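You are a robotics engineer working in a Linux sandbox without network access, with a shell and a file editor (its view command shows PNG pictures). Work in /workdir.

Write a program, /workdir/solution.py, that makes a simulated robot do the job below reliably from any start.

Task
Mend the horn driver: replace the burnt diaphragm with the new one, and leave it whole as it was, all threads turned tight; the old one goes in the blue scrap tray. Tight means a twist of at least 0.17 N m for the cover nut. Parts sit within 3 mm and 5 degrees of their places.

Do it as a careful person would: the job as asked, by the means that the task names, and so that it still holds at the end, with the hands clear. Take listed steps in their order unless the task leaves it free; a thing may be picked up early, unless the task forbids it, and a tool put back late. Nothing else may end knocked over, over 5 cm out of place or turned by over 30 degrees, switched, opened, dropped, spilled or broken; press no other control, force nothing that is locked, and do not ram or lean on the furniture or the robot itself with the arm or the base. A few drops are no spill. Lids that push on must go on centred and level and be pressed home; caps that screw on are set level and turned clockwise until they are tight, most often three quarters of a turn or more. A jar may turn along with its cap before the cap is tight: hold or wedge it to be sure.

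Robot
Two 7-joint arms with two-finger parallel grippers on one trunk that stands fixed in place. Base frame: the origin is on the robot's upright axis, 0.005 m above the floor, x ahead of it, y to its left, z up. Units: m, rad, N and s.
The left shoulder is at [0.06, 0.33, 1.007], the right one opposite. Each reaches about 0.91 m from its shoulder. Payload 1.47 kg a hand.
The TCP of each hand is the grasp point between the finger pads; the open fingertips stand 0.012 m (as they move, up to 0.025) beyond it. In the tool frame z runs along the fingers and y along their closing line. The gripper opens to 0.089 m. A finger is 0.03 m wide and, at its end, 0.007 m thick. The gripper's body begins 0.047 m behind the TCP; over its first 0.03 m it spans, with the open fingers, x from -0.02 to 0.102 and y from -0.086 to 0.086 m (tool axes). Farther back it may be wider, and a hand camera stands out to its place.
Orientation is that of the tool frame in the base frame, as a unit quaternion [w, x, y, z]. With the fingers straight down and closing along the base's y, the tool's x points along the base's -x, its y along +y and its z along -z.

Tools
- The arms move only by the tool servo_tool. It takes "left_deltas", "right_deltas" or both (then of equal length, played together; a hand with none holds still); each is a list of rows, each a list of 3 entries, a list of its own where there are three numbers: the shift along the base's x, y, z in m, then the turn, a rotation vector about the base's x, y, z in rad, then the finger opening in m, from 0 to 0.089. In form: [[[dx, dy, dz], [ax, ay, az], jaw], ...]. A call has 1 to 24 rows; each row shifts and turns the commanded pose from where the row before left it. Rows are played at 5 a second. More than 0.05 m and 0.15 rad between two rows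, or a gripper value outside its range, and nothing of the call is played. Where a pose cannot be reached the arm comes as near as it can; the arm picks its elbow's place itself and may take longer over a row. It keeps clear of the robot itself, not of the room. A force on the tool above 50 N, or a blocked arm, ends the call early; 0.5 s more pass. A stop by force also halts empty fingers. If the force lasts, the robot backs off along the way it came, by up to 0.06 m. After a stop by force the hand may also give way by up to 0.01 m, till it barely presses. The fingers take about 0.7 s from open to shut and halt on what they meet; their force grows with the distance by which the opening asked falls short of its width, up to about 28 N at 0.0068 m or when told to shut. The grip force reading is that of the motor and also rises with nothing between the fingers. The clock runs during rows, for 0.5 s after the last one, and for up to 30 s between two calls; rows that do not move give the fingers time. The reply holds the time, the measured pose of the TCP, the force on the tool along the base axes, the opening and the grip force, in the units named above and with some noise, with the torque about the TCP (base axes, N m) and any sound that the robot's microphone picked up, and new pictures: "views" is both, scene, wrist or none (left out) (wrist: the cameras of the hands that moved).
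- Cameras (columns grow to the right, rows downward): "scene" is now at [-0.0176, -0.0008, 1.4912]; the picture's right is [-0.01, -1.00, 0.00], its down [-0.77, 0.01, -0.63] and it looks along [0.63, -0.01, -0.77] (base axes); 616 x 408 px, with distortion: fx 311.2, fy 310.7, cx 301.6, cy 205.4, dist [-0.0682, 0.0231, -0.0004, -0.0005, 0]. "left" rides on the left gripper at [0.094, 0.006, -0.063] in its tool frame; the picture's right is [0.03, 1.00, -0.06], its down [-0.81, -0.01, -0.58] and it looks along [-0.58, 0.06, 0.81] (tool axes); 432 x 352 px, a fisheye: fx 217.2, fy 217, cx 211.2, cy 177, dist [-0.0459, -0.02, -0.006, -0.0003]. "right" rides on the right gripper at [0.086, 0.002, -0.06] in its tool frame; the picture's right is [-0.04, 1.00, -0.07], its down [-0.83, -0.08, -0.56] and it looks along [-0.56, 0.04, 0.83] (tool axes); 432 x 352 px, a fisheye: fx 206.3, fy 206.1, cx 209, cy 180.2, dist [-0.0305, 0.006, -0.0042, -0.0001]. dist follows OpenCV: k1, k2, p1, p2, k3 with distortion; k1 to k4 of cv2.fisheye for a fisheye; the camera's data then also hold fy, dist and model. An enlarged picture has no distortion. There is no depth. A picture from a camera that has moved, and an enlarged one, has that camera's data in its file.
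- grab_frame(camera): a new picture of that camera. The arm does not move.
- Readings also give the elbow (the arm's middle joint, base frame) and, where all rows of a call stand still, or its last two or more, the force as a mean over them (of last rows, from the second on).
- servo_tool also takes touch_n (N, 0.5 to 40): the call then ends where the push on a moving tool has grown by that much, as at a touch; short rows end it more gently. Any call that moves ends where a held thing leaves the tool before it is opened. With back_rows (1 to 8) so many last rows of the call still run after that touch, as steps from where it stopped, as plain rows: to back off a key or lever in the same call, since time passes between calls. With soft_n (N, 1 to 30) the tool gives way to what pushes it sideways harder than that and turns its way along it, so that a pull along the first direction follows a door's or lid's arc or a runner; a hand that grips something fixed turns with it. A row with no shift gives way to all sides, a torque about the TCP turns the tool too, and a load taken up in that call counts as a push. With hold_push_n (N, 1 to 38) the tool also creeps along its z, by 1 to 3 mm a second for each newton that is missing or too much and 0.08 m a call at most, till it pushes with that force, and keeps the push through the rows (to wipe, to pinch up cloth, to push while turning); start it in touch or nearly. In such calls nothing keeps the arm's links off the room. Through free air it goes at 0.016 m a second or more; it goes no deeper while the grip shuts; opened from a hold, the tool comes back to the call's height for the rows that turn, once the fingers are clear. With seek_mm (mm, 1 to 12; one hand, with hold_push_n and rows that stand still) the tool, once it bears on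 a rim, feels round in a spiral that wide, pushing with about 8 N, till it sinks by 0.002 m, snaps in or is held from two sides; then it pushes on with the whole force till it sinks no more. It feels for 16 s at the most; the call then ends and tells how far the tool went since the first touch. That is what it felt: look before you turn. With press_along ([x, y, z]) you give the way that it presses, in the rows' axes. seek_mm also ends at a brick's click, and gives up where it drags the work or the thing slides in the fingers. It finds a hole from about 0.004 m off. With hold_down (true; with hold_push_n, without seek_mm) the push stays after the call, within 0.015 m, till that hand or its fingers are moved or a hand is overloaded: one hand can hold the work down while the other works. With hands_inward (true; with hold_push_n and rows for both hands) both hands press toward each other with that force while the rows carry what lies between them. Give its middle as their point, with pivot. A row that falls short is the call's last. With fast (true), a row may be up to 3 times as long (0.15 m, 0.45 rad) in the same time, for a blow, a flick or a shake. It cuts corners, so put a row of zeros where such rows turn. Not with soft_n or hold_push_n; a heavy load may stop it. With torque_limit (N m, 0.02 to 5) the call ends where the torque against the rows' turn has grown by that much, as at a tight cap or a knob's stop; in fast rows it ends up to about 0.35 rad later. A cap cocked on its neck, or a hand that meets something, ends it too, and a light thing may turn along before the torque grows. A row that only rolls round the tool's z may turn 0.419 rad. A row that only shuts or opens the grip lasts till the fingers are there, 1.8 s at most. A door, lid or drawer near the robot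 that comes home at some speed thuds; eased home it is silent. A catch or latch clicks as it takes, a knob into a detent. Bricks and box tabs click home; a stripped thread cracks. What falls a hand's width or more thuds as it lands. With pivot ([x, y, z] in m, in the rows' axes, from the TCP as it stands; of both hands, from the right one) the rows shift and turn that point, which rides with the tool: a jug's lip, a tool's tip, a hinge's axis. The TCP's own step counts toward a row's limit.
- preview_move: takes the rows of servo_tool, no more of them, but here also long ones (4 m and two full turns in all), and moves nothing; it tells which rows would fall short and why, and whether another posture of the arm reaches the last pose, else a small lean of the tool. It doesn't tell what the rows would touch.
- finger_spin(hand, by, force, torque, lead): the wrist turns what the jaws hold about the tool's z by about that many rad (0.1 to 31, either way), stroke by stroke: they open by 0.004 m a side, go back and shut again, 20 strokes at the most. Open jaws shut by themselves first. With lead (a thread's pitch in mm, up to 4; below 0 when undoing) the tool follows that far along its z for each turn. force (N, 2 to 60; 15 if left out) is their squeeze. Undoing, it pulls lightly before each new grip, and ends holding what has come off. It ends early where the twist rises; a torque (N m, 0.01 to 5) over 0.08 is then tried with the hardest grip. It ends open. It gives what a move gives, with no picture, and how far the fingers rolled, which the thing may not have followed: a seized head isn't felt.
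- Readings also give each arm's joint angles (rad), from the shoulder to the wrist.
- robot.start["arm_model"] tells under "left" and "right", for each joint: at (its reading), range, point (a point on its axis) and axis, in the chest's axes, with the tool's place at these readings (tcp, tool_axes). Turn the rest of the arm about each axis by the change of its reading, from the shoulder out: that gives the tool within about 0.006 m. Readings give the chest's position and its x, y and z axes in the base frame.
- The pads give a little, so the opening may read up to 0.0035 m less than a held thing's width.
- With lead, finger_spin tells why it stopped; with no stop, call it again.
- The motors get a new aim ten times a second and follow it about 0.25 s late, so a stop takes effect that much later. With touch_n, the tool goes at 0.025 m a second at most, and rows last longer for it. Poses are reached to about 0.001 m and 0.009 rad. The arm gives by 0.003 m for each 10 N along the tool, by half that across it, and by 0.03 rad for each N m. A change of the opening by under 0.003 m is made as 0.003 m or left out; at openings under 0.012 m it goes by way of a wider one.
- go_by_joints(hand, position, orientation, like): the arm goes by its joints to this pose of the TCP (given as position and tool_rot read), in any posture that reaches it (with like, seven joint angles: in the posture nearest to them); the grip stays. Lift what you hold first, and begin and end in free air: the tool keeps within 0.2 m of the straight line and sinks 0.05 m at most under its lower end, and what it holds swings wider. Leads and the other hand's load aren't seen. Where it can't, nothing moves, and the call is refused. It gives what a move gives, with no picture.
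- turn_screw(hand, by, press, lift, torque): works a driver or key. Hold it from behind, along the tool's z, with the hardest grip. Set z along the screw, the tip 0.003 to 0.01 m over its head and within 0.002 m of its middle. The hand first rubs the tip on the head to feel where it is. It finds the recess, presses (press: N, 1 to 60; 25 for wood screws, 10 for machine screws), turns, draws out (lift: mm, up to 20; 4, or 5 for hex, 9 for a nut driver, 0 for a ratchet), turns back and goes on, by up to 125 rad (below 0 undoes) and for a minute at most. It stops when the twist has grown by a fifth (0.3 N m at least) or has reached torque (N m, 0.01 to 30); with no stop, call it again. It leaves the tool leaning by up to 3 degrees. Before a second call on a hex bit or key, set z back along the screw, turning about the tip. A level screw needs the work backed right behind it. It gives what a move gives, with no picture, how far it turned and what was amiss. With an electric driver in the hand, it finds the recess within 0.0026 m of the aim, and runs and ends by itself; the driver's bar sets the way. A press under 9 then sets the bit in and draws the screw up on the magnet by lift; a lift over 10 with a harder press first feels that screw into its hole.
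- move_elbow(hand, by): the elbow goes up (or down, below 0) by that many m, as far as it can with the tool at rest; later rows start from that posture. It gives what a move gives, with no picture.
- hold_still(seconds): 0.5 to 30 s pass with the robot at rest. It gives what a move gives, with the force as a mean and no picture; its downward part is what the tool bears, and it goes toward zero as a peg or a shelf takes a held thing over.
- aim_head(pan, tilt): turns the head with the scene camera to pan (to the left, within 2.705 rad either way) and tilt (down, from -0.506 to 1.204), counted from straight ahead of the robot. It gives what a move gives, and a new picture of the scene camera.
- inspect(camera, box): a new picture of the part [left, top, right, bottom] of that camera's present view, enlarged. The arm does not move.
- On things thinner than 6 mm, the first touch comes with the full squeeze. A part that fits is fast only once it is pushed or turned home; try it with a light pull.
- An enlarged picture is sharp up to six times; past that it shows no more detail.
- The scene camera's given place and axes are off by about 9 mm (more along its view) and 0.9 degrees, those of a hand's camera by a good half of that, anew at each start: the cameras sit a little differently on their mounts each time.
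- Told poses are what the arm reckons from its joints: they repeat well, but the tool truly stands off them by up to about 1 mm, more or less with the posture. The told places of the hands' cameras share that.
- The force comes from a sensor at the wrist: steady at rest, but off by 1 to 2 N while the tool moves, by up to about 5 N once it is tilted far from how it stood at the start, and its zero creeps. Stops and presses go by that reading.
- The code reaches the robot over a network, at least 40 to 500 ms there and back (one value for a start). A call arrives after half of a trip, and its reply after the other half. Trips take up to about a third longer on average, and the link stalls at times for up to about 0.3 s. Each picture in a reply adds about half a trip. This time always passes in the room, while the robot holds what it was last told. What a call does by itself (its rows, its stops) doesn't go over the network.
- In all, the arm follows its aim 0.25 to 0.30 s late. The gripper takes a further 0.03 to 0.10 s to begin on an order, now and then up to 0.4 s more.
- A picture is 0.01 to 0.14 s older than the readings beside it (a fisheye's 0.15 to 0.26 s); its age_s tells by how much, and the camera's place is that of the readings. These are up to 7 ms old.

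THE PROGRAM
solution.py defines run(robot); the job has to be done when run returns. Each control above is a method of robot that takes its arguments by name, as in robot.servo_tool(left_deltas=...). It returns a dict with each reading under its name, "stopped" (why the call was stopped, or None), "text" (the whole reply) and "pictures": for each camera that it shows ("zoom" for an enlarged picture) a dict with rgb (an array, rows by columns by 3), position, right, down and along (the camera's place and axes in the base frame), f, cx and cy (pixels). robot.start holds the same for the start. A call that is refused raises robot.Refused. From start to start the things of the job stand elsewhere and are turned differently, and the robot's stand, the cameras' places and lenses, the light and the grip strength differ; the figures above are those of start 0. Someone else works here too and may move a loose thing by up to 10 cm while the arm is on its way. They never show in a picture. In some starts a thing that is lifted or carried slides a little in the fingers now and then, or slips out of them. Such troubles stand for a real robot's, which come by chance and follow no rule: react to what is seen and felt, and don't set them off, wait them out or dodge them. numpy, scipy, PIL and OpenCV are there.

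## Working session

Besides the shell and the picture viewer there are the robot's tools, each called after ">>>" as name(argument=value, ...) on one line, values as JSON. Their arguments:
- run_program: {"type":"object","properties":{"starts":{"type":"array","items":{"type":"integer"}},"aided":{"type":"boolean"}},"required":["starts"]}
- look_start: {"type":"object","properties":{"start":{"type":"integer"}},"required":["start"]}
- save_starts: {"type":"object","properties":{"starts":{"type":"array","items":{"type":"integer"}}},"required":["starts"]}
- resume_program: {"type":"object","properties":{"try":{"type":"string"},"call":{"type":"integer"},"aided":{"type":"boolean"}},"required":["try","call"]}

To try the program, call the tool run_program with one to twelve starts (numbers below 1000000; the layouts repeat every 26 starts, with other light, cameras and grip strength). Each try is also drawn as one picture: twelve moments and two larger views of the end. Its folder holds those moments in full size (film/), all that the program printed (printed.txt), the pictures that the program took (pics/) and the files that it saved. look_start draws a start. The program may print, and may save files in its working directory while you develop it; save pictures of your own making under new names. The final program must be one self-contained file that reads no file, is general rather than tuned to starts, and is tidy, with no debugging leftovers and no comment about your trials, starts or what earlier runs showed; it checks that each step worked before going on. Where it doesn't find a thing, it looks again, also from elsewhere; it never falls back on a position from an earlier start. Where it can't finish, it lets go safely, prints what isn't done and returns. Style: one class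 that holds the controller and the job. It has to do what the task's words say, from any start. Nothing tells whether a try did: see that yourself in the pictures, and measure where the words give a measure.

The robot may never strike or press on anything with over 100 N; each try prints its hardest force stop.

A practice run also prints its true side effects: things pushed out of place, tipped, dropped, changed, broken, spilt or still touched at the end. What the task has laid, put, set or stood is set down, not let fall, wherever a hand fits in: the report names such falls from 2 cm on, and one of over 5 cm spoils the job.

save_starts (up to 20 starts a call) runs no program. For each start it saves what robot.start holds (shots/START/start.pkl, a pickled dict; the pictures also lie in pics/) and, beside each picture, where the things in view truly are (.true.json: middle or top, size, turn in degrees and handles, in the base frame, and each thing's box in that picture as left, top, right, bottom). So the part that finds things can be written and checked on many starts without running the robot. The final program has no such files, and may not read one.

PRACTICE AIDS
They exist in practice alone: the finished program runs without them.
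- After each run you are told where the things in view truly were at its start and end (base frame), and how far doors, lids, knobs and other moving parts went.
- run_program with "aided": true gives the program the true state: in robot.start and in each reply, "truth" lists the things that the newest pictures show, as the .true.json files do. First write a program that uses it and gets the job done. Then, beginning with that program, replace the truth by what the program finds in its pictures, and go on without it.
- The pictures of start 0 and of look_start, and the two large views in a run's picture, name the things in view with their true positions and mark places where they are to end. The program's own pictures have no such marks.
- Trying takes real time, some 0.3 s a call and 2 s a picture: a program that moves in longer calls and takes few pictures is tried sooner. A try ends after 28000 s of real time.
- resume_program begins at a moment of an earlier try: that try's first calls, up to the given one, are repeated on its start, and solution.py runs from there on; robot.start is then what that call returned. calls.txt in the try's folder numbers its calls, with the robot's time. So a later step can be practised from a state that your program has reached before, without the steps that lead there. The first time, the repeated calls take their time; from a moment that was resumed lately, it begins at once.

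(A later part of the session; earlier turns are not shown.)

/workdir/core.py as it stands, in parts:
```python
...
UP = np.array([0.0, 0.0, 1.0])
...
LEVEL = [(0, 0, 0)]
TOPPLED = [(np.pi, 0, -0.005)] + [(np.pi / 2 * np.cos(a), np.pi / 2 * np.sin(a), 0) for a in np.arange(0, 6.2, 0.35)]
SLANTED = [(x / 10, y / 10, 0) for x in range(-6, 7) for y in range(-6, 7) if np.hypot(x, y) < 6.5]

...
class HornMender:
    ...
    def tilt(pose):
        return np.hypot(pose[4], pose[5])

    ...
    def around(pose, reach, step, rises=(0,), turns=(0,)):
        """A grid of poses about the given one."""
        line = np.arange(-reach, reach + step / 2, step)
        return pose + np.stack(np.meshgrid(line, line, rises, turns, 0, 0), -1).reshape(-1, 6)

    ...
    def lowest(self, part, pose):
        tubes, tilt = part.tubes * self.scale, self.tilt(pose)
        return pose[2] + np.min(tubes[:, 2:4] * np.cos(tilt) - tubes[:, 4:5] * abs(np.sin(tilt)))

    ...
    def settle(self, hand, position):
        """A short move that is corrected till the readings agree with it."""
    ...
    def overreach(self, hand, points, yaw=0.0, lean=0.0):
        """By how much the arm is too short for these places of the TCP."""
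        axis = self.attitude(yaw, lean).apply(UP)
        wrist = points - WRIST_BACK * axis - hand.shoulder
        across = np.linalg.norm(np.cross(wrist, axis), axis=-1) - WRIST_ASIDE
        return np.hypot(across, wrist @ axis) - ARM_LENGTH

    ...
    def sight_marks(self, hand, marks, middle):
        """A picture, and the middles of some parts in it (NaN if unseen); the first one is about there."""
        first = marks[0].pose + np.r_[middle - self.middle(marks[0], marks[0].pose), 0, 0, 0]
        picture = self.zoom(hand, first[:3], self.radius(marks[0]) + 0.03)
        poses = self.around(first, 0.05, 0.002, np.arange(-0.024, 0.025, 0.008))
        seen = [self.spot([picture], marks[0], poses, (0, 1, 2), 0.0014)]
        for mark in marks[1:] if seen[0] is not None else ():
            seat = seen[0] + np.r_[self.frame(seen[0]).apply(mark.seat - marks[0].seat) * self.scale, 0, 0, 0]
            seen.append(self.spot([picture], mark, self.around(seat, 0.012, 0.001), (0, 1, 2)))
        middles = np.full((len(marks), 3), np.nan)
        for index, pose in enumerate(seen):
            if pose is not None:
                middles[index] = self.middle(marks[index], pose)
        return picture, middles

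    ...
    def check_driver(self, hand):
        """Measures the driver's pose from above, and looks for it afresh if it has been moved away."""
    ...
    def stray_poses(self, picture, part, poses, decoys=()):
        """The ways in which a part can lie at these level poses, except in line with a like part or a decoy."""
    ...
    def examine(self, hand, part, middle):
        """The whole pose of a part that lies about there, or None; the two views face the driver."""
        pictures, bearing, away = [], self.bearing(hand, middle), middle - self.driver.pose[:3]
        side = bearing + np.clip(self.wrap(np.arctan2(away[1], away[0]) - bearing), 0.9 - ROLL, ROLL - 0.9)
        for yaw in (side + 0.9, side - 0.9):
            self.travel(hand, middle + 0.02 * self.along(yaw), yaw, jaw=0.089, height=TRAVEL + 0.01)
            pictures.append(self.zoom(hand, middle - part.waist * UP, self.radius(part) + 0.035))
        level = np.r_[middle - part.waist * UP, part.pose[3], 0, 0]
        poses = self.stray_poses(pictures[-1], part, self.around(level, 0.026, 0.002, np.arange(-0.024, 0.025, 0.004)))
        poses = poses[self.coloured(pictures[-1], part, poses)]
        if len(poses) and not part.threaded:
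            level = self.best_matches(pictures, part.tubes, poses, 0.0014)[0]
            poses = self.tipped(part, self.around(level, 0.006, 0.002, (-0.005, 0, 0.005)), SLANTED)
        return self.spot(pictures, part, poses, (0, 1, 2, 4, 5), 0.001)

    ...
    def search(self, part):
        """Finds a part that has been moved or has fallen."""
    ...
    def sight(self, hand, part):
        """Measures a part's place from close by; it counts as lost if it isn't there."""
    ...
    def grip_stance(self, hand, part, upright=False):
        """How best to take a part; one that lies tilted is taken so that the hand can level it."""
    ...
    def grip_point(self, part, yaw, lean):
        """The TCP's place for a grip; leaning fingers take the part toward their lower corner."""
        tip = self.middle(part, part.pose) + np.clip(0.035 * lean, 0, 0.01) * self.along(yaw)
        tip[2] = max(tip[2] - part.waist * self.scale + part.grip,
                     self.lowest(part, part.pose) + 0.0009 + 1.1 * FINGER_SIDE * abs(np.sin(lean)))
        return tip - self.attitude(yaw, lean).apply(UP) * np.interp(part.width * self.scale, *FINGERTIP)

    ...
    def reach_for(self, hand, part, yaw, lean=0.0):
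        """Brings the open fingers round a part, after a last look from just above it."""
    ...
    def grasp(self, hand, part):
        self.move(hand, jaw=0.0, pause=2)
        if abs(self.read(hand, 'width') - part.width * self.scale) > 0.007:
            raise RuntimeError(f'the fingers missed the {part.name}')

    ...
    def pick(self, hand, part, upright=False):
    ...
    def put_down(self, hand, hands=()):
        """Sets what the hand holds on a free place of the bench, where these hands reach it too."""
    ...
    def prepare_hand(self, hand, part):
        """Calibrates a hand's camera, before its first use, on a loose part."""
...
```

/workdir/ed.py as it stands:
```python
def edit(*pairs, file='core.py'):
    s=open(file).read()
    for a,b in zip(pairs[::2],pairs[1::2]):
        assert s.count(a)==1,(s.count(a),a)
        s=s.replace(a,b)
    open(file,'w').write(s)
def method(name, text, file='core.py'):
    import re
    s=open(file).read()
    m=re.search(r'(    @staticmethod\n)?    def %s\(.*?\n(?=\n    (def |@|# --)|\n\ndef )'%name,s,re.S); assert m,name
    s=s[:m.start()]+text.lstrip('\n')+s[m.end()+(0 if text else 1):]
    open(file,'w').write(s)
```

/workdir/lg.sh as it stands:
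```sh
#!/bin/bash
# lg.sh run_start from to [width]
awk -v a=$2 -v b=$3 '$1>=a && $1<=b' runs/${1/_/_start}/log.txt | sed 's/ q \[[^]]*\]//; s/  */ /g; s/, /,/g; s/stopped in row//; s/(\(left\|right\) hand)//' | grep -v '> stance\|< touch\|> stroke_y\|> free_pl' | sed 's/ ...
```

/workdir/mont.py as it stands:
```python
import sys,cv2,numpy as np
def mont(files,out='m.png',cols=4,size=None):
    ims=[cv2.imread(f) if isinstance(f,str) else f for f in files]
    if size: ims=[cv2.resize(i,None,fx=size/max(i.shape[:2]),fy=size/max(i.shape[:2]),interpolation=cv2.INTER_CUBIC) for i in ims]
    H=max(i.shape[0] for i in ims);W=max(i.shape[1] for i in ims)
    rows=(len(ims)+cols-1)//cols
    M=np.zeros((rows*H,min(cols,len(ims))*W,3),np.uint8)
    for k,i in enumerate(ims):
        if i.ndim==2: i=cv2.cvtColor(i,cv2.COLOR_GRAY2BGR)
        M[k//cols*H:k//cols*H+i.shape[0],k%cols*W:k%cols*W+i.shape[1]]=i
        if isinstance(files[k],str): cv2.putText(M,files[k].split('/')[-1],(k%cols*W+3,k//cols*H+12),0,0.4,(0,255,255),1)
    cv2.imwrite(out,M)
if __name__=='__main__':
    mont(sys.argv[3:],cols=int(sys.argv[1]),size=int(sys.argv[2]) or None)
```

```bash
cd /workdir; sed -n 860,1300p core.py
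```

```text
        if abs(pose[2] - expected[2]) < 0.0012 and self.tilt(pose) < 0.03:
            pose = self.fit([picture], part.tubes, self.around(np.r_[expected[:3], pose[3], 0, 0], 0.01, 0.001))[0]
        self.note_hold(hand, part, pose)
        return True

    def grip_stance(self, hand, part, upright=False):
        """How best to take a part; one that lies tilted is taken so that the hand can level it."""
        def righting(yaw, lean):
            second, tilt = self.levelling(self.attitude(yaw, lean).inv() * self.frame(part.pose))
            return 0.05 * tilt + 0.01 * abs(lean) + 0.015 * abs(second)

        choose = partial(self.stance, hand, part, partial(self.grip_point, part))
        if self.tilt(part.pose) > 0.13:
            return choose(np.arctan2(-part.pose[4], part.pose[5]), leans=LEANS, effort=righting)
        if part is self.cover or part.mounted:
            return choose(part.pose[3] + part.grip_yaw, 6)
        return choose(hand.yaw, leans=(0.0,) if upright else LEANS[LEANS < 0.42])

    def grip_point(self, part, yaw, lean):
        """The TCP's place for a grip; leaning fingers take the part toward their lower corner."""
        tip = self.middle(part, part.pose) + np.clip(0.035 * lean, 0, 0.01) * self.along(yaw)
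        tip[2] = max(tip[2] - part.waist * self.scale + part.grip,
                     self.lowest(part, part.pose) + 0.0009 + 1.1 * FINGER_SIDE * abs(np.sin(lean)))
        return tip - self.attitude(yaw, lean).apply(UP) * np.interp(part.width * self.scale, *FINGERTIP)

    def setting_point(self, part, place, yaw, lean=0.0):
        """The TCP's place at which a held part, or else a corner of the fingers, comes down on a place."""
        attitude = self.attitude(yaw, lean)
        hanging = self.pose_of(attitude.apply(part.offset), attitude * part.hold)
        corner = np.interp(part.width * self.scale, *FINGERTIP) * np.cos(lean) + FINGER_SIDE * abs(np.sin(lean))
        return place[:3] - np.r_[hanging[:2], min(hanging[2], self.lowest(part, hanging), -corner)]

    def reach_for(self, hand, part, yaw, lean=0.0):
        """Brings the open fingers round a part, after a last look from just above it."""
        grip_point = partial(self.grip_point, part, yaw, lean)
        above = (self.height(part) - part.grip + 0.008) * UP
        if part.mounted:
            above[2] = max(above[2], (STUD_TOP - part.seat[2]) * self.scale + 0.003)
        self.travel(hand, grip_point(), yaw, lean, part.width * self.scale + 0.012)
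        self.move(hand, grip_point() + above, guard=6, pause=2)
        self.sight(hand, part)
        self.settle(hand, grip_point() + above)
        self.move(hand, grip_point(), guard=6, step=0.003, pause=2)

    def grasp(self, hand, part):
        self.move(hand, jaw=0.0, pause=2)
        if abs(self.read(hand, 'width') - part.width * self.scale) > 0.007:
            raise RuntimeError(f'the fingers missed the {part.name}')

    def release(self, hand):
        if hand.holding:
            hand.holding.pose, hand.holding = self.held_pose(hand), None
        self.move(hand, jaw=min(0.089, self.read(hand, 'width') + 0.009), pause=1)
        self.move(hand, hand.position + 0.03 * UP, step=0.01)

    def pick(self, hand, part, upright=False):
        if part.threaded and part.mounted:
            self.unscrew(hand, part)
        else:
            self.reach_for(hand, part, *self.grip_stance(hand, part, upright)[1:])
            self.grasp(hand, part)
        self.note_hold(hand, part, part.pose)
        self.move(hand, hand.position + 0.025 * UP, guard=14)

    def put_down(self, hand, hands=()):
        """Sets what the hand holds on a free place of the bench, where these hands reach it too."""
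        part = hand.holding
        for _ in range(3):
            place = self.free_place(part, [hand, self.main, *hands])
            if self.lower_onto_bench(hand, part, place):
                break
            self.map.room = np.minimum(self.map.room, np.linalg.norm(self.map.points - place, axis=-1) - 0.01)
        self.release(hand)
        part.pose[[2, 4, 5]] = self.bench, 0, 0
        self.sight(hand, part)

    def lower_onto_bench(self, hand, part, place):
        """Lowers a held part, as level as it can be, till it bears; tells whether that is on the bench."""
        tcp_for = partial(self.setting_point, part, place)
        _, yaw, lean = self.stance(hand, part, tcp_for, hand.yaw, leans=self.levelling(part.hold)[:1])
        goal = tcp_for(yaw, lean)
        self.travel(hand, goal, yaw, lean)
        early = self.play(hand, self.line(hand, goal + 0.012 * UP), touch_n=4.0)
        self.check_hold(hand)
        if not early and self.touch_down(hand, goal[2]) < 0.004:
            return True
        return not self.sight_held(hand) or self.lowest(part, part.pose) < self.bench + 0.004

    def lower_onto_seat(self, hand, part, first_touch, home):
        """Lowers a held part till it is no more than home over its seat, feeling round for the way in."""
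        seat = self.seat_pose(part)
        tcp_for = partial(self.setting_point, part, seat)
        if part.threaded:
            yaw = self.stroke_yaws(hand, part, seat)[1]
        elif part is self.cover:
            yaw = self.stance(hand, part, tcp_for, seat[3] + part.grip_yaw, 3)[1]
        else:
            yaw = self.stance(hand, part, tcp_for, seat[3], 6)[1]
        turned = part.grip_yaw
        self.travel(hand, tcp_for(yaw), yaw)
        clear = (STUD_TOP - part.seat[2]) * self.scale + 0.008
        self.move(hand, tcp_for(yaw) + clear * UP, guard=5, pause=2)
        if not self.sight_held(hand) or self.tilt(part.pose) > 0.07:
            raise RuntimeError(f'the {part.name} hangs askew in the fingers')
        self.move(hand, yaw=yaw + self.wrap(part.grip_yaw - turned))
        goal = seat[:3] - self.measured(hand)[1].apply(part.offset)
        self.settle(hand, goal + clear * UP)
        self.move(hand, goal + (first_touch + 0.003) * UP, guard=5)
        for aside in np.vstack([np.zeros(3), self.circle(0.001, 6), self.circle(0.002, 8)]):
            self.settle(hand, goal + hand.rotation.apply(aside) + (first_touch + 0.003) * UP)
            gap = self.touch_down(hand, goal[2], 5.0)
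            if gap < home:
                return gap
            self.move(hand, np.r_[hand.position[:2], goal[2] + first_touch + 0.003])
        raise RuntimeError(f'the {part.name} does not go onto its seat')

    def slide_driver(self, pose):
        """Slides the driver along the bench by its throat, bearing most of its weight so that it cannot tip."""
        hand = self.main
        self.check_driver(hand)
        way, turn = np.r_[pose[:2] - self.driver.pose[:2], 0], pose[3] - self.driver.pose[3]
        yaw = self.stance(hand, self.cover, partial(self.grip_point, self.cover), np.arctan2(way[0], -way[1]), 2)[1]
        self.reach_for(hand, self.cover, yaw)
        self.grasp(hand, self.cover)
        goal = self.read(hand, 'position') + way
        self.move(hand, hand.position + 0.005 * UP, step=0.001, pause=2)
        for _ in range(3):
            shortfall = (goal - self.read(hand, 'position')) * [1, 1, 0]
            self.move(hand, hand.position + shortfall, yaw=yaw + turn, guard=28, step=0.003, pause=2)
        self.move(hand, np.r_[self.read(hand, 'position')[:2], goal[2]], step=0.001, pause=2)
        self.set_driver(pose)
        self.release(hand)
        self.check_driver(hand)
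        if np.linalg.norm(pose[:2] - self.driver.pose[:2]) > 0.006:
            raise RuntimeError('the driver did not slide all the way')

    # ------------------------------------------------------------------ threads

    def stroke_yaws(self, hand, nut, pose):
        """The two ends of the widest turn that the hand has room for on a nut."""
        yaws = self.bearing(hand, pose) + np.linspace(-ROLL, ROLL, 13)
        tcp = pose[:3] + (np.interp(nut.width, *FINGERTIP) + nut.grip) * UP
        depths = np.array([self.crowding(tcp, yaw, 0.0, nut.width, nut) for yaw in yaws])
        spans = [(first, last) for first in range(13) for last in range(first + 4, 13)]
        first, last = min(spans, key=lambda span: depths[span[0]:span[1] + 1].max() - 0.001 * (span[1] - span[0]))
        return yaws[first], yaws[last]

    def stroke(self, hand, yaw, level, pull=0.0, **options):
        """Shuts the fingers and turns them to a yaw, following the thread to a level."""
        path = self.line(hand, jaw=0.0) + self.line(hand, np.r_[hand.position[:2], level], yaw, jaw=0.0, turn=0.4175)
        path += [path[-1] + np.r_[pull * UP, 0, 0, 0]] * (3 if pull else 1)
        return self.play(hand, path, **options)

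    def regrip(self, hand, nut, yaw, position):
        """Opens the fingers and turns them back round the nut."""
        jaw = nut.width * self.scale + 0.01
        path = self.line(hand, jaw=jaw, lean=0.0) + self.line(hand, position, lean=0.0, jaw=jaw)
        count = int(abs(yaw - hand.yaw) / 0.4175) + 1
        path += [np.r_[position, heading, 0, jaw] for heading in np.linspace(hand.yaw, yaw, count + 1)[1:]]
        stopped = self.play(hand, path + path[-1:] * 2)
        if stopped:
            raise RuntimeError(stopped)

    def unscrew(self, hand, nut):
        """Undoes a nut stroke by stroke, till a light pull lifts it."""
        first, last = self.stroke_yaws(hand, nut, nut.pose)
        self.reach_for(hand, nut, first)
        position, foot = hand.position.copy(), hand.position[2] - nut.pose[2]
        highest = position[2] - nut.proud + (STUD_TOP - NUT_SEAT - 0.002) * self.scale
        for _ in range(int(75 / (last - first))):
            idle = self.read(hand, 'contact_force')[2]
            position[2] = min(position[2] + LEAD * (last - first), highest)
            stopped = self.stroke(hand, last, position[2], pull=0.0025)
            nut.pose[2] = position[2] - foot
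            nut.proud = nut.pose[2] - self.seat_pose(nut)[2]
            if abs(self.read(hand, 'width') - nut.width * self.scale) > 0.004:
                raise RuntimeError(f'the fingers missed {nut.name}')
            if not stopped and idle - self.read(hand, 'contact_force')[2] < 2.4:
                self.move(hand, hand.position + 0.0025 * UP, pause=2)
                if idle - self.read(hand, 'contact_force')[2] < 4.0:
                    nut.pose[2] = self.read(hand, 'position')[2] - foot
                    return
            self.regrip(hand, nut, first, position)
        raise RuntimeError(f'{nut.name} does not come off')

    def screw_down(self, hand, nut):
        """Runs the nut in the fingers down its stud till the twist rises, and tightens it."""
        last, first = self.stroke_yaws(hand, nut, self.seat_pose(nut))
        lowest = self.seat_pose(nut)[2] + nut.grip + np.interp(nut.width, *FINGERTIP)
        position = hand.position.copy()
        for _ in range(int(75 / (first - last))):
            position[2] = max(position[2] - LEAD * (first - last), lowest)
            stopped = self.stroke(hand, last, position[2], torque_limit=0.12)
            self.regrip(hand, nut, first, position)
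            nut.proud = position[2] - lowest
            if stopped and self.tighten(hand):
                return
            if stopped:
                self.regrip(hand, nut, first, position)
        raise RuntimeError(f'{nut.name} does not get tight')

    def tighten(self, hand):
        """Turns on in small steps, over more than one flat of the nut; tells whether the twist got high enough."""
        idle, twists = self.read(hand, 'moment')[2], [0.0]
        self.move(hand, jaw=0.0, pause=2)
        for _ in range(32):
            self.move(hand, yaw=hand.yaw - 0.04)
            twists.append(self.read(hand, 'moment')[2] - idle)
            if np.mean(twists[-2:]) >= TIGHT_AIM:
                break
        return np.convolve(twists, [0.5, 0.5]).max() >= TIGHT

    # ------------------------------------------------------------------ the job

    def measure_driver(self):
        """Finds the driver, its size and, by touching its throat, the height of the work."""
        self.survey_driver()
        hand = self.main = min(self.hands, key=lambda hand: self.overreach(hand, self.driver.pose[:3]))
        rough, marks = self.cover.pose[:3].copy(), [self.cover] + self.nuts
        middles, upward = self.calibrate(hand, marks, 0.03)
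        tops = middles + [(self.height(mark) - mark.waist) * UP for mark in marks]
        centre = tops[1:, :2].mean(0)
        studs = np.mean((tops[1:, :2] - centre) @ [1, 1j] / (np.array(STUDS) @ [1, 1j]))
        level = tops[0, 2] + np.interp(0, *FINGERTIP)
        self.travel(hand, centre, hand.yaw, jaw=0.0, height=level + 0.03 - self.bench)
        if not self.play(hand, self.line(hand, hand.position - 0.055 * UP, step=0.0024), touch_n=3.0):
            raise RuntimeError('the throat was not felt')
        self.move(hand, hand.position + 0.004 * UP, pause=2)
        felt = hand.position[2] - 0.004
        felt += self.touch_down(hand, felt) - level
        hand.fix[:3] += felt * upward
        hand.calibrated, self.scale = True, abs(studs)
        self.bench = tops[0, 2] + felt - POST_TOP * self.scale - self.height(self.cover)
        for nut, top in zip(self.nuts, tops[1:]):
            nut.proud = top[2] + felt - self.height(nut) - self.bench - NUT_SEAT * self.scale
        self.set_driver(np.r_[centre, self.bench, np.angle(studs), 0, 0])
        self.head.fix[:3] += self.axes(self.head.lens) @ (self.cover.pose[:3] - rough)

    def bring_driver_near(self):
        """Pulls the driver toward the robot if the hand cannot stand upright over every nut."""
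        poses = self.around(self.driver.pose, 0.1, 0.002)
        shifts = poses[:, :3] - self.driver.pose[:3]
        short = np.max([self.overreach(self.main, nut.pose[:3] + 0.055 * UP + shifts) for nut in self.nuts], axis=0)
        if short[len(short) // 2] < 0.002:
            return
        crowded = np.maximum(self.radius(self.driver) + 0.01 - np.minimum(self.mapped(self.map.room, poses), self.gap(poses, [])), 0)
        goal = poses[np.argmin(np.linalg.norm(shifts, axis=1) + 50 * np.maximum(short + 0.004, 0) + 5 * crowded)]
        if np.linalg.norm(goal[:2] - self.new.pose[:2]) < self.radius(self.driver) + self.radius(self.new) + 0.02:
            self.pick(self.main, self.new)
            self.put_down(self.main)
        if self.home is None:
            self.home = self.driver.pose
        self.slide_driver(goal)

    def put_driver_back(self):
        if self.home is not None and np.linalg.norm(self.home[:2] - self.driver.pose[:2]) > 0.006:
            self.slide_driver(self.home)

    def lay_ready(self, part, hand=None):
        """Gets a part to lie flat on the bench where a hand (the main one unless given) can take it upright."""
        hand = hand or self.main
        if part.lost:
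            self.search(part)
        tilt = self.tilt(part.pose)
        if part.pose[2] == self.bench and not tilt and self.overreach(hand, part.pose[:3] + 0.05 * UP) < 0:
            return
        if part.mounted:
            self.check_driver(self.main)
        taker = min(self.hands, key=lambda other: self.grip_stance(other, part)[0] + 0.07 * (other is not self.main))
        self.prepare_hand(taker, part)
        self.pick(taker, part)
        self.put_down(taker, [hand])
        if tilt > 1:
            self.search(part)
            if self.tilt(part.pose):
                raise RuntimeError(f'the {part.name} is not upright yet')

    def prepare_hand(self, hand, part):
        """Calibrates a hand's camera, before its first use, on a loose part."""
        if not hand.calibrated:
            part.lost = True
            (middle,), upward = self.calibrate(hand, [part], 0.004, self.radius(part))
            error = middle - self.middle(part, part.pose)
            hand.fix[:3] -= error[2] * upward
            part.pose[:2] += error[:2]
            part.lost, hand.calibrated = False, True

    def tray_stance(self, hand):
        """The stance for a hand in the tray, with the fingers opening along its length if they can."""
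        bearing = self.bearing(hand, self.tray.pose)
        yaw = bearing + self.wrap(self.tray.pose[3] + np.pi / 2 * self.tray.size.argmin() - bearing, np.pi)
        tcp_for = partial(self.setting_point, self.old, self.tray.pose[:3] + TRAY_FLOOR * UP)
        return self.stance(hand, self.old, tcp_for, yaw, leans=np.arange(0, 0.55, 0.05))

    def lay_in_tray(self, hand):
        """Sets the held part on the tray's floor, or just over it where open fingers would jam between the walls."""
        part = hand.holding
        self.sight_tray(hand)
        _, yaw, lean = self.tray_stance(hand)
        floor = self.tray.pose[:3] + TRAY_FLOOR * UP
        goal = self.setting_point(part, floor, yaw, lean)
        self.travel(hand, goal, yaw, lean)
        self.move(hand, goal + 0.03 * UP, guard=5)
        self.move(hand, goal + 0.01 * UP, guard=5, step=0.002)
        if self.crowding(goal, yaw, lean, part.width * self.scale + 0.009, part) < 0.003:
            self.touch_down(hand, goal[2], 2.5)
        self.release(hand)
        part.pose[[2, 4, 5]] = floor[2], 0, 0
        self.sight(hand, part)
        self.sight_tray(hand)

    def scrap(self):
        """Takes the burnt diaphragm to the tray, by way of the other hand if that reaches it better."""
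        part = self.old
        if not part.mounted:
            self.search(part)
            self.survey_bench()
            if self.outside_tray(part.pose) < -0.02 and self.tilt(part.pose) < 0.1:
                return
        hand = min(self.hands, key=lambda hand: self.tray_stance(hand)[0] + 0.09 * (hand is not self.main))
        if hand is self.main and part.mounted:
            self.check_driver(hand)
        else:
            self.lay_ready(part, hand)
            self.prepare_hand(hand, part)
        self.pick(hand, part, upright=True)
        self.lay_in_tray(hand)
        if self.outside_tray(part.pose) > -0.02:
            raise RuntimeError('the burnt diaphragm is not in the tray')

    def check_scrapped(self):
        self.survey_bench()
        floor = self.tray.pose + np.r_[TRAY_FLOOR * UP, 0, 0, 0]
        picture = self.zoom(self.head, floor[:3], 0.08)
        if self.spot([picture], self.old, self.around(floor, 0.03, 0.002), slack=0.002) is None:
            self.old.lost = True
            self.scrap()

    def mount(self, part, first_touch):
        """Puts a part on its seat, where it may first touch that far over it, and checks that it sits."""
        hand = self.main
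        self.lay_ready(part)
        self.check_driver(hand)
        self.pick(hand, part, upright=True)
        self.lower_onto_seat(hand, part, first_touch * self.scale, 0.0016)
        self.release(hand)
        self.check_seated(hand, part)

    def check_seated(self, hand, part):
        seat = self.seat_pose(part)
        picture = self.zoom(hand, seat[:3], self.radius(part) + 0.01)
        pose = self.spot([picture], part, self.around(seat, 0.01, 0.001), (0, 1, 4, 5))
        if pose is not None and self.tilt(pose) < 0.05:
            part.mounted, part.proud = True, 0.0
            self.check_driver(hand)
            if np.linalg.norm(pose[:2] - part.pose[:2]) < 0.0025:
                return
        part.pose, part.mounted, part.lost = seat, False, True
        raise RuntimeError(f'the {part.name} does not sit right')

    def fasten(self, nut):
        """Puts a nut on its stud and turns it tight."""
        hand = self.main
        if nut.mounted:
            self.check_driver(hand)
            self.reach_for(hand, nut, self.stroke_yaws(hand, nut, self.seat_pose(nut))[1])
        else:
            self.lay_ready(nut)
            self.check_driver(hand)
            self.pick(hand, nut, upright=True)
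            stud = (STUD_TOP - NUT_SEAT) * self.scale
            nut.proud = self.lower_onto_seat(hand, nut, stud, stud - 0.0035)
            nut.mounted, hand.holding = True, None
        self.screw_down(hand, nut)
        self.release(hand)
        seat = self.seat_pose(nut)
        picture = self.zoom(hand, seat[:3], self.radius(nut) + 0.012)
        pose = self.spot([picture], nut, self.around(seat, 0.003, 0.001, np.arange(0, 0.012, 0.002)), (0, 1, 2))
        if pose is None:
            nut.mounted, nut.lost = False, True
            raise RuntimeError(f'{nut.name} is not on its stud')
        nut.pose, nut.proud = pose, pose[2] - seat[2]
        if nut.proud > 0.002:
            self.lay_ready(nut)
            raise RuntimeError(f'{nut.name} jammed clear of the cover')

    def make_safe(self):
        """After a setback: sets down what is held, opens the fingers and lifts the hands."""
        for hand in self.hands:
            if hand.holding:
                self.move(hand, hand.position + 0.02 * UP)
                self.put_down(hand)
            elif not hand.resting:
                self.release(hand)

    def attempt(self, name, step, tries=8):
        for attempt in range(tries):
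            try:
                if attempt:
                    self.make_safe()
                step()
                return True
            except (RuntimeError, self.robot.Refused) as setback:
                print(f'{name}: {setback}')
        return False

    def plan(self):
        return [
            *[(f'move the {hand.name} arm aside', partial(self.fold, hand)) for hand in self.hands[::-1]],
            ('find the driver', self.measure_driver),
            ('find the tray and the new diaphragm', self.survey_bench),
            ('bring the driver within reach', self.bring_driver_near),
            *[(f'take off {part.name}', partial(self.lay_ready, part))
              for part in [*self.nuts, self.cover, self.ring]],
            ('scrap the burnt diaphragm', self.scrap),
            ('fit the new diaphragm', partial(self.mount, self.new, 0.003)),
            ('fit the spacer ring', partial(self.mount, self.ring, 0.004)),
            ('fit the cover', partial(self.mount, self.cover, STUD_TOP - POST_TOP)),
            *[(f'tighten {nut.name}', partial(self.fasten, nut)) for nut in self.nuts],
            ('put the driver back in its place', self.put_driver_back),
            ('see that the burnt diaphragm is still in the tray', self.check_scrapped),
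        ]

    def run(self):
        steps = self.plan()
        while steps and self.attempt(*steps[0]):
            steps.pop(0)
        if steps:
            self.attempt('let go', self.make_safe, 2)
        for hand in self.hands:
            self.attempt('clear the hands', partial(self.rest, hand), 2)
        print('Not done: ' + ', '.join(name for name, _ in steps) if steps else 'The horn driver is mended.')


def run(robot):
    HornMender(robot).run()
```

```bash
cd /workdir; cat dev.py; cat off.py; python3 off.py 3 400 023_1:4,5
```

```text
import sys, pickle, traceback, time
np.set_printoptions(precision=4, suppress=True, linewidth=200)
STOP_AFTER = None; RESUME = None; DROP = 0; DROP_PARTS = ''
class Dev(HornMender):
    def __init__(s, robot):
        s.ncall = 0; s.nfit = 0; s.depth = 0; s.truth = robot.start.get('truth') or []
        super().__init__(robot)
    def log(s, *a): print('%4d %6.1f' % (s.ncall, s.state.get('clock', 0)), ' ' * s.depth, *a)
    def call(s, tool, **k):
        o = super().call(tool, **k); s.ncall += 1
        if o.get('truth'): s.truth = o['truth']
        if tool == 'servo_tool':
            h = 'left' if 'left_deltas' in k else 'right'
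            s.log('.', h[0], len(k[h + '_deltas']), {a: b for a, b in k.items() if 'deltas' not in a}, o[h + '_position'], 'F', o[h + '_contact_force'], 'M', o[h + '_moment'], 'w', o[h + '_width'], o[h + '_gripper_force'], 'q', o[h + '_joint angles'], (o['stopped'] or '')[:70])
            extra = [l for l in o['text'].split('\n') if l and not l.startswith(('left', 'right', 'chest', 'head', 'clock', 'stopped'))]
            if extra: s.log('NOTE', extra)
        return o
    def fit(s, pictures, tubes, poses, free=(0, 1), slack=0.0007):
        pose, score = super().fit(pictures, tubes, poses, free, slack); s.nfit += 1
        who = [f.name for f in traceback.extract_stack()[:-1] if f.name not in ('spot', 'wrapped', '<lambda>')][-1]
        part = next((p.name for p in s.parts if p.tubes is tubes), 'magnet')
        key = {'nut': 'cover nut', 'cov': 'throat cover', 'spa': 'ring', 'bur': 'burnt', 'new': 'new dia', 'mag': 'magnet'}[part[:3]]
        T = [t for t in s.truth if key in t['name'] and 'centre' in t]; err = ''
        if T:
            t = min(T, key=lambda t: np.linalg.norm(pose[:2] - t['centre'][:2]))
            err = 'err %s tilt %s' % (((pose[:3] - np.r_[t['centre'][:2], t['foot_top_z'][0]]) * 1000).round(1), t['tilt'])
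        s.log('fit#%d' % s.nfit, who, part, free, pose, 'score %.2f' % score, err)
        pics = [{k: v for k, v in p.items() if k not in ('raw', 'tints')} for p in pictures]
        for p in pics: p['rgb'] = cv2.imencode('.png', p['rgb'])[1]
        white = (s.tints(pictures[-1]['rgb']) - pictures[-1]['tints'])[0, 0]
        pickle.dump(dict(pics=pics, tubes=tubes, pose=pose, guess=poses.mean(0), scale=s.scale, score=score, who=who, part=part, free=free, truth=s.truth, white=white, call=s.ncall), open('f%03d.pkl' % s.nfit, 'wb'))
        return pose, score
    def play(s, hand, path, **options):
        who = [f.name for f in traceback.extract_stack()]
        if DROP and hand.holding and s.drops < 1 and 'touch_down' not in who and 'settle' not in who and 'release' not in who and (not DROP_PARTS or hand.holding.name[:3] in DROP_PARTS):
            hit = np.flatnonzero(s.rng.random(len(path)) < DROP)
            if len(hit):
                s.drops += 1; k = hit[0]; w = min(0.089, hand.holding.width + 0.008)
                path = [p.copy() for p in (path + path[-1:] * 2)[:k + 3]]
                for p in path[k:]: p[5] = w
                path += [np.r_[path[-1][:5], w], np.r_[path[-1][:5] + [0, 0, 0.03, 0, 0], w]]
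                s.log('SETBACK TEST DROP', hand.holding.name, path[k][:3] - s.driver.pose[:3])
                super().play(hand, path); s.state[hand.name + '_width'] = 0.0
                return None
        return super().play(hand, path, **options)
    def plan(s):
        steps = super().plan()
        while RESUME and not steps[0][0].startswith(RESUME[1]): steps.pop(0)
        return steps
    def attempt(s, name, step, tries=8):
        s.drops = 0; s.rng = np.random.default_rng(int(1e5 * s.bench) + s.ncall)
        s.log('=====', name)
        st = {k: v for k, v in s.__dict__.items() if k != 'robot'}
        pickle.dump(st, open('s%04d.pkl' % s.ncall, 'wb'))
        if STOP_AFTER and name.startswith(STOP_AFTER): return False
        return super().attempt(name, step, tries)
def _wrap(name):
    f = getattr(Dev, name)
    def wrapped(s, *a, **k):
        show = lambda v: getattr(v, 'name', None) or (np.round(v, 4) if isinstance(v, (float, np.ndarray)) else '' if isinstance(v, (dict, list)) else v)
        s.log('>', name, *map(show, a)); s.depth += 1
        try: r = f(s, *a, **k)
        except Exception as e:
            if not getattr(e, 'told', 0): s.log('SETBACK', name, repr(e)); e.told = 1
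            raise
        finally: s.depth -= 1
        if r is not None and not isinstance(r, dict): s.log('<', name, str(r).replace('\n', ' ').replace('np.float64', ''))
        return r
    setattr(Dev, name, wrapped)
for _n in 'touch_down stance free_place spot_tray calibrate check_driver examine search sight_held pick put_down lower_onto_seat slide_driver lay_in_tray stroke_yaws tighten make_safe'.split(): _wrap(_n)
def run(robot):
    out = sys.stdout; sys.stdout = open('log.txt', 'w', buffering=1)
    try:
        if RESUME:
            s = object.__new__(Dev); s.__dict__.update(pickle.load(open('/workdir/runs/' + RESUME[0], 'rb'))); s.robot = robot; s.state.update(robot.start); s.ncall = s.nfit = 0
            for p in s.parts:
                q = s.new_part(p.name, {'nut': NUT, 'cov': COVER, 'spa': RING}.get(p.name[:3], DIAPHRAGM), width=p.width); p.tubes = q.tubes; p.waist = q.waist
                p.__dict__.setdefault('hold', q.hold); p.__dict__.setdefault('offset', q.offset)
                if p.colour == 'brass': p.colour = 'brass or glare'
            exec(RESUME[2]); s.run()
        else: Dev(robot).run()
    except Exception: traceback.print_exc(file=sys.stdout)
    sys.stdout = out
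    L = open('log.txt').read().split('\n')
    print('\n'.join([' '.join(l.replace('RuntimeError', '').replace('SETBACK', '').split())[:90] for l in L if 'SETBACK' in l and not (DROP and 'slipped' in l)][:12] + [l[:120] for l in L[-2:]]))
import pickle,glob,sys,numpy as np,cv2
import core
from mont import mont
np.set_printoptions(precision=4,suppress=True,linewidth=200)
def mender(scale=1.0):
    m=object.__new__(core.HornMender); m.scale=scale; return m
def load(f):
    d=pickle.load(open(f,'rb'))
    for p in d['pics']:
        p['rgb']=cv2.imdecode(p['rgb'],1); p['tints']=core.HornMender.tints(p['rgb'])-d['white']
    return d
def state(f):
    m=object.__new__(core.HornMender); m.__dict__.update(pickle.load(open(f,'rb'))); return m
def overlay(d,name='',pose=None,tubes=None,k=-1):
    m=mender(d['scale']); p=d['pics'][k]; pose=d['pose'] if pose is None else pose
    P,T=m.outline(d['tubes'] if tubes is None else tubes,pose,p); im=p['rgb'][...,::-1].copy()
    for u in m.project(p,m.frame(pose).apply(P)+pose[:3]): cv2.circle(im,tuple(int(a) for a in u.round()),1,(0,0,255),-1)
    cv2.putText(im,'%s %s %.2f'%(name,d['who'],d['score']),(3,16),0,0.6,(0,255,255),2); return im
if __name__=='__main__':
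    ims=[]
    for a in sys.argv[3:]:
        run,ns=a.split(':')
        for n in ns.split(','):
            d=load('runs/%s/f%03d.pkl'%(run.replace('_','_start'),int(n)))
            ims+=[overlay(d,run+':'+n,k=k) for k in range(len(d['pics']))]
    mont(ims,cols=int(sys.argv[1]),size=int(sys.argv[2]) or None)
```

View /workdir/m.png

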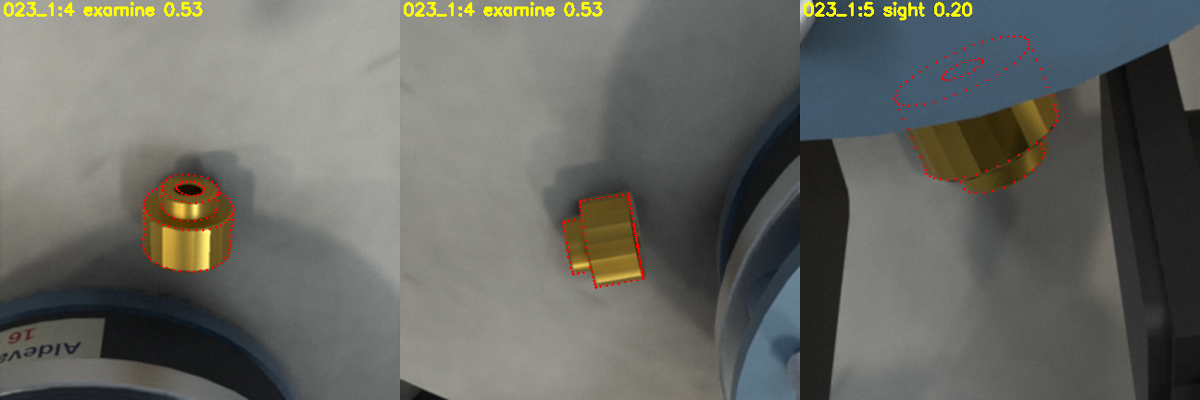

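```bash
cd /workdir; cat ed.py; cat > p12.py <<'EOF'
from ed import *
edit("""        self.sight(hand, part)
        self.settle(hand, grip_point() + above)
""","""        if not self.tilt(part.pose):
            self.sight(hand, part)
        self.settle(hand, grip_point() + above)
""",
'''"""Brings the open fingers round a part, after a last look from just above it."""''',
'''"""Brings the open fingers round a part; one that lies flat gets a last look from just above."""''',
"""> 0.007:
            raise RuntimeError(f'the fingers missed the {part.name}')""","""> 0.007:
            part.lost = not part.mounted
            raise RuntimeError(f'the fingers missed the {part.name}')""")
EOF
python3 p12.py; cat core.py dev.py > solution.py; echo "RESUME=('017_start1/s0358.pkl','tighten nut 2','s.follow_readings(s.main); s.main.lean = 0.0; s.main.jaw = 0.01; s.nuts[1].lost = True')" >> solution.py; grep -n "if not self.tilt(part.pose)" core.py
```

```text
def edit(*pairs, file='core.py'):
    s=open(file).read()
    for a,b in zip(pairs[::2],pairs[1::2]):
        assert s.count(a)==1,(s.count(a),a)
        s=s.replace(a,b)
    open(file,'w').write(s)
def method(name, text, file='core.py'):
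    import re
    s=open(file).read()
    m=re.search(r'(    @staticmethod\n)?    def %s\(.*?\n(?=\n    (def |@|# --)|\n\ndef )'%name,s,re.S); assert m,name
    s=s[:m.start()]+text.lstrip('\n')+s[m.end()+(0 if text else 1):]
    open(file,'w').write(s)
900:        if not self.tilt(part.pose):
```

>>> resume_program(try="017_start1", call=371, aided=true)

```text
start 1: the program ran to its end; ended at 1148 s after 88 calls; force stops 0; side effects: none; picture: runs/024_start1/film.png
truly, at the start (base frame, m): horn driver magnet middle [0.718, 0.341, 0.791], turned -91.0 degrees; new diaphragm middle [0.756, 0.23, 0.76], turned 172.0 degrees; throat cover middle [0.717, 0.341, 0.825], turned -91.0 degrees; cover nut middle [0.77, 0.341, 0.827], turned -91.0 degrees; cover nut middle [0.692, 0.387, 0.827], turned -91.0 degrees; cover nut middle [0.691, 0.297, 0.827], turned 77.0 degrees; blue scrap tray top [0.78, 0.077, 0.757], turned -84.0 degrees
truly, at the end (base frame, m): horn driver magnet middle [0.703, 0.342, 0.791], turned -91.0 degrees; throat cover middle [0.704, 0.342, 0.825], turned -91.0 degrees; cover nut middle [0.755, 0.341, 0.827], turned 85.0 degrees; cover nut middle [0.741, 0.187, 0.762], turned 27.0 degrees; cover nut middle [0.681, 0.07, 0.761], turned 163.0 degrees; burnt diaphragm middle [0.78, 0.075, 0.764], turned -85.0 degrees; blue scrap tray top [0.78, 0.077, 0.757], turned -84.0 degrees
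truly, parts that move: supply power switch turns from -11 (shut) to 11 (open) degrees: -11 at the start, -11 to -11 on the way, -11 at the end; supply volts knob turns from -135 (shut) to 135 (open) degrees: -135 at the start, -135 to -135 on the way, -135 at the end
38 1024.8 pick ("stopped in row 7 (left hand): the force on the tool changed by as much as
47 1045.5 pick ("stopped in row 8 (left hand): the force on the tool changed by as much as
54 1064.4 pick ("stopped in row 7 (left hand): the force on the tool changed by as much as
62 1083.5 pick ("stopped in row 8 (left hand): the force on the tool changed by as much as
69 1100.9 pick ("stopped in row 7 (left hand): the force on the tool changed by as much as
76 1118.4 pick ("stopped in row 7 (left hand): the force on the tool changed by as much as
83 1137.2 pick ("stopped in row 7 (left hand): the force on the tool changed by as much as
Not done: tighten nut 2, tighten nut 3, put the driver back in its place, see that the burnt diaphragm is still in the t
```

```bash
cd /workdir; ./lg.sh 024_1 11 48 170
```

```text
 11 946.6 fit#4 examine nut 2 (0,1,2,4,5) [ 0.6408 0.4169 0.7634 -0.0131 1.0236 1.2609] score 0.53 err [-6.2 5.9 15.4] tilt 90
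 11 946.6 < examine [ 0.6408 0.4169 0.7634 -0.0131 1.0236 1.2609]
 11 946.6 < stance ((0.07694786009338268),(-0.9437025169117865),(0.45))
 11 946.6 < stance ((3.922485826257666),(0.8888931976822608),(1.0))
 11 946.6 > pick left nut 2
 11 946.6 < stance ((0.07694786009338268),(-0.9437025169117865),(0.45))
 12 955.4 . l 17 {} [0.6493,0.411,0.8927] F [-0.3,-0.5,0.7] w 0.0328 0.0 
 13 960.3 . l 5 {'touch_n': 6} [0.6483,0.4112,0.8054] F [0.4,-0.4,0.4] w 0.0328 0.0 
 14 961.9 . l 3 {} [0.6484,0.4113,0.8054] F [0.2,-0.6,0.5] w 0.0328 0.0 
 15 963.6 . l 3 {} [0.6482,0.4111,0.8042] F [0.2,-0.7,0.6] w 0.0328 0.1 
 16 966.6 . l 10 {'touch_n': 6} [0.6484,0.4112,0.7824] F [0.2,-0.5,0.7] w 0.0328 0.0 
 17 968.4 . l 3 {} [0.6484,0.4112,0.7826] F [0.0,-0.7,0.6] w 0.02 28.3 
 18 970.4 . l 1 {'touch_n': 14} [0.6481,0.411,0.8079] F [0.1,-0.7,-0.1] w 0.02 27.9 
 18 970.4 > put_down left 
 18 970.4 < free_place [0.735 0.185 0.7522]
 18 970.4 < stance ((0.3047167474370107),(-0.1583043535143383),(1.0))
 19 972.2 . l 3 {} [0.6484,0.4114,0.8924] F [0.2,-0.8,0.1] w 0.02 27.6 
 20 975.4 . l 10 {} [0.7334,0.188,0.8921] F [0.5,-0.9,0.5] w 0.02 27.7 
 21 980.4 . l 3 {'touch_n': 4.0} [0.7332,0.1878,0.7921] F [0.6,-0.7,0.2] w 0.02 27.6 
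 21 980.4 > touch_down left 0.7803
 22 984.5 . l 20 {'touch_n': 3.0} [0.7332,0.188,0.7807] F [0.7,-0.7,1.4] w 0.02 28.0  16 : the force on the tool changed by as muc
 23 986.1 . l 2 {} [0.7332,0.188,0.7806] F [0.7,-0.9,0.8] w 0.0293 0.1 
 24 988.0 . l 4 {} [0.7335,0.1882,0.8104] F [1.0,-1.0,0.7] w 0.0293 0.2 
 25 988.0 fit#5 sight nut 2 (0,1) [0.7414 0.1869 0.7522 0.649 0. 0. ] score 0.39 err [ 0.4 -0.1 6.2] tilt 54
 25 988.0 > search nut 2
 26 990.6 . l 3 {} [0.7329,0.1872,0.8926] F [0.9,-1.2,0.6] w 0.0293 0.1 
 27 994.5 . l 10 {} [0.7162,0.1923,0.9924] F [-0.1,-0.6,-1.0] w 0.0887 0.1 
 28 994.5 fit#6 search nut 2 (0,1) [0.7442 0.1867 0.7522 0.649 0. 0. ] score 0.72 err [ 3.2 -0.3 6.2] tilt 54
 28 994.5 > examine left nut 2 [0.7442 0.1867 0.7626]
 29 998.4 . l 5 {} [0.7432,0.1828,0.9025] F [-0.3,-0.1,-0.6] w 0.0887 0.0 
 31 1003.4 . l 16 {} [0.7324,0.1708,0.9024] F [0.2,-0.4,-0.6] w 0.0887 0.1 
 32 1003.4 fit#7 examine nut 2 (0,1,2,4,5) [0.7416 0.1899 0.7393 0.649 0.088 0.1163] score 0.40 err [ 0.6 2.9 -6.7] tilt 54
 32 1003.4 < examine [0.7416 0.1899 0.7393 0.649 0.088 0.1163]
 32 1003.4 > make_safe
 33 1008.6 . l 2 {} [0.7324,0.1708,0.9024] F [0.3,-0.4,-0.6] w 0.0887 0.0 
 34 1010.5 . l 4 {} [0.7323,0.1706,0.9322] F [0.0,-0.4,-0.6] w 0.0887 0.1 
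 34 1010.5 < stance ((0.10145605156668572),(-0.6480275807241944),(0.0))
 34 1010.5 < stance ((0.150364921237331),(0.3991699704724032),(0.8))
 34 1010.5 > pick left nut 2
 34 1010.5 < stance ((0.10145605156668572),(-0.6480275807241944),(0.0))
 35 1015.2 . l 15 {} [0.7429,0.1891,0.8923] F [0.5,-0.4,-0.2] w 0.0328 0.1 
 36 1020.7 . l 5 {'touch_n': 6} [0.7428,0.1891,0.7885] F [0.4,0.0,-0.2] w 0.0328 0.1 
 37 1022.4 . l 3 {} [0.7428,0.1891,0.7886] F [0.5,-0.1,0.0] w 0.0328 0.2 
 38 1024.8 . l 10 {'touch_n': 6} [0.7431,0.1895,0.7772] F [0.2,-0.4,0.7] w 0.0328 0.1  7 : the force on the tool changed by as much
 38 1024.8 SETBACK pick RuntimeError(" 7 : the force on the tool changed by as much as was asked; the commanded pose now lies on the row's line,as far along as the tool g
 38 1024.8 > make_safe
 39 1026.4 . l 2 {} [0.743,0.1895,0.7772] F [0.2,-0.4,-0.1] w 0.042 0.0 
 40 1028.3 . l 4 {} [0.7429,0.1889,0.8069] F [-0.4,-0.3,-0.8] w 0.042 0.1 
 40 1028.3 < stance ((0.10145605156668572),(-0.6480275807241944),(0.0))
 40 1028.3 < stance ((0.150364921237331),(0.3991699704724032),(0.8))
 40 1028.3 > pick left nut 2
 40 1028.3 < stance ((0.10145605156668572),(-0.6480275807241944),(0.0))
 41 1030.8 . l 3 {} [0.7428,0.1889,0.8928] F [0.1,-0.6,0.9] w 0.042 0.0 
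 42 1032.6 . l 3 {} [0.7427,0.1888,0.8923] F [0.1,0.2,-0.4] w 0.0328 0.1 
 43 1038.2 . l 5 {'touch_n': 6} [0.7426,0.1884,0.7886] F [0.1,-0.3,-0.4] w 0.0328 0.1 
 44 1039.8 . l 3 {} [0.7426,0.1884,0.7887] F [0.0,-0.3,-0.3] w 0.0328 0.0 
 45 1041.4 . l 3 {} [0.7434,0.1895,0.7888] F [0.1,-0.5,-0.6] w 0.0328 0.1 
 46 1043.0 . l 3 {} [0.7425,0.1889,0.7886] F [0.1,-0.6,-0.3] w 0.0328 0.0 
 47 1045.5 . l 10 {'touch_n': 6} [0.743,0.1894,0.7773] F [-0.1,-0.2,0.4] w 0.0328 0.0  8 : the force on the tool changed by as much
 47 1045.5 SETBACK pick RuntimeError(" 8 : the force on the tool changed by as much as was asked; the commanded pose now lies on the row's line,as far along as the tool g
 47 1045.5 > make_safe
 48 1047.2 . l 2 {} [0.743,0.1894,0.7773] F [0.1,-0.4,-0.3] w 0.042 0.1 
```

```bash
cd /workdir; python3 off.py 4 330 024_1:5,6,7
```

```text
(no output)
```

View /workdir/m.png

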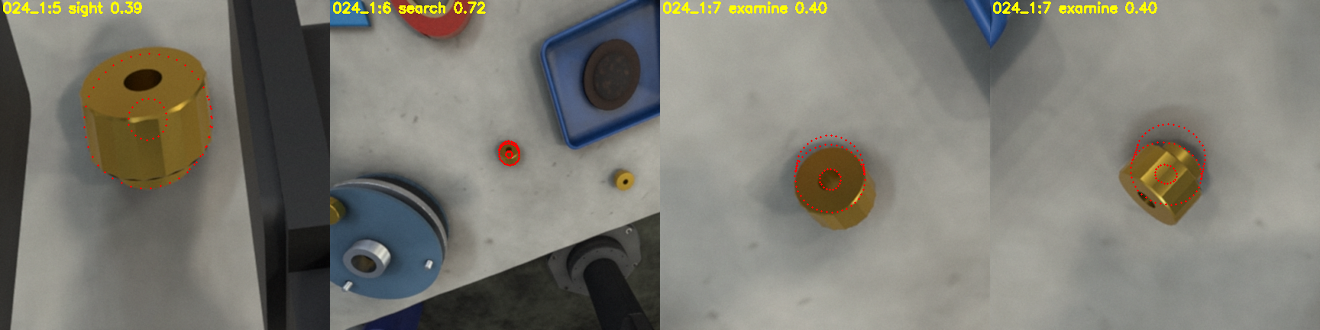

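```bash
cd /workdir; cat > p13.py <<'EOF'
from ed import *
edit("""TOPPLED = [(np.pi, 0, -0.005)] + [(np.pi / 2 * np.cos(a), np.pi / 2 * np.sin(a), 0) for a in np.arange(0, 6.2, 0.35)]
""","""TOPPLED = [(np.pi, 0, -0.005)] + [(tilt * np.cos(a), tilt * np.sin(a), 0)
                                  for tilt in (0.94, np.pi / 2) for a in np.arange(0, 6.2, 0.35)]
""",
"""            part.lost = not part.mounted
            raise RuntimeError(f'the fingers missed the {part.name}')""","""            raise RuntimeError(f'the fingers missed the {part.name}')""",
"""        poses = self.stray_poses(pictures[-1], part, self.around(level, 0.026, 0.002, np.arange(-0.024, 0.025, 0.004)))
""","""        poses = self.around(level, 0.026, 0.002, np.arange(-0.024, 0.025, 0.004))
        poses = self.stray_poses(pictures[-1], part, poses[poses[:, 2] > self.bench - 0.004])
""",
"""        else:
            self.reach_for(hand, part, *self.grip_stance(hand, part, upright)[1:])
            self.grasp(hand, part)
""","""        else:
            part.lost = not part.mounted
            self.reach_for(hand, part, *self.grip_stance(hand, part, upright)[1:])
            self.grasp(hand, part)
            part.lost = False
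""",
"""                if pose is not None:
                    if abs(pose[2]""","""                if pose is not None and self.lowest(part, pose) > self.bench - 0.004:
                    if abs(pose[2]""")
method('lay_ready','''
    def lay_ready(self, part, hand=None):
        """Gets a part to lie flat on the bench where a hand (the main one unless given) can take it upright."""
        hand = hand or self.main
        for _ in range(4):
            if part.lost:
                self.search(part)
            flat = not self.tilt(part.pose)
            if flat and part.pose[2] == self.bench and self.overreach(hand, part.pose[:3] + 0.05 * UP) < 0:
                return
            if part.mounted:
                self.check_driver(self.main)
            taker = min(self.hands, key=lambda one: self.grip_stance(one, part)[0] + 0.07 * (one is not self.main))
            self.prepare_hand(taker, part)
            self.pick(taker, part)
            self.put_down(taker, [hand])
            if flat:
                return
            part.lost = True
        raise RuntimeError(f'the {part.name} does not lie flat')
''')
EOF
python3 p13.py; cat core.py dev.py > solution.py; echo "RESUME=('017_start1/s0358.pkl','tighten nut 2','s.follow_readings(s.main); s.main.lean = 0.0; s.main.jaw = 0.01; s.nuts[1].lost = True')" >> solution.py; cat fb3.py
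```

```text
from off import *
from multiprocessing import Pool
import re
S=(0.0003,0.0005,0.0007)
def one(f):
    d=load(f)
    if d['who'] in ('calibrate','from_head'): return []
    m=mender(d['scale']); tubes=np.array(core.NUT) if d['part'].startswith('nut') else d['tubes']
    sc=lambda pose:[min(m.match(p,tubes,pose[None],s)[0] for p in d['pics']) for s in S]
    out=[(d['part'][:3],d['who'],'ok',sc(d['pose']),f)]
    rng=np.random.default_rng(hash(f)%1000); r=tubes[0,4]
    g=d['pose']+np.r_[m.along(rng.uniform(0,6.3))*max(0.5*r,0.014),0,0,0]
    q,_=m.fit(d['pics'],tubes,m.around(g,0.004,0.002),d['free'])
    if np.linalg.norm(q[:2]-d['pose'][:2])>0.004: out.append((d['part'][:3],d['who'],'bad',sc(q),f))
    return out
if __name__=='__main__':
    R=sum(Pool(2).map(one,sorted(f for k in (4,5,7,9,10) for f in glob.glob('runs/017_start%d/f*.pkl'%k))),[])
    np.set_printoptions(precision=2)
    for key in sorted({r[:2] for r in R}):
        ok=np.array([r[3] for r in R if r[:2]==key and r[2]=='ok']); bad=np.array([r[3] for r in R if r[:2]==key and r[2]=='bad']).reshape(-1,3)
        print(*key,len(ok),'min',ok.min(0),'med',np.median(ok,0),'| bad med',np.median(bad,0),'max',bad.max(0) if len(bad) else '')
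```

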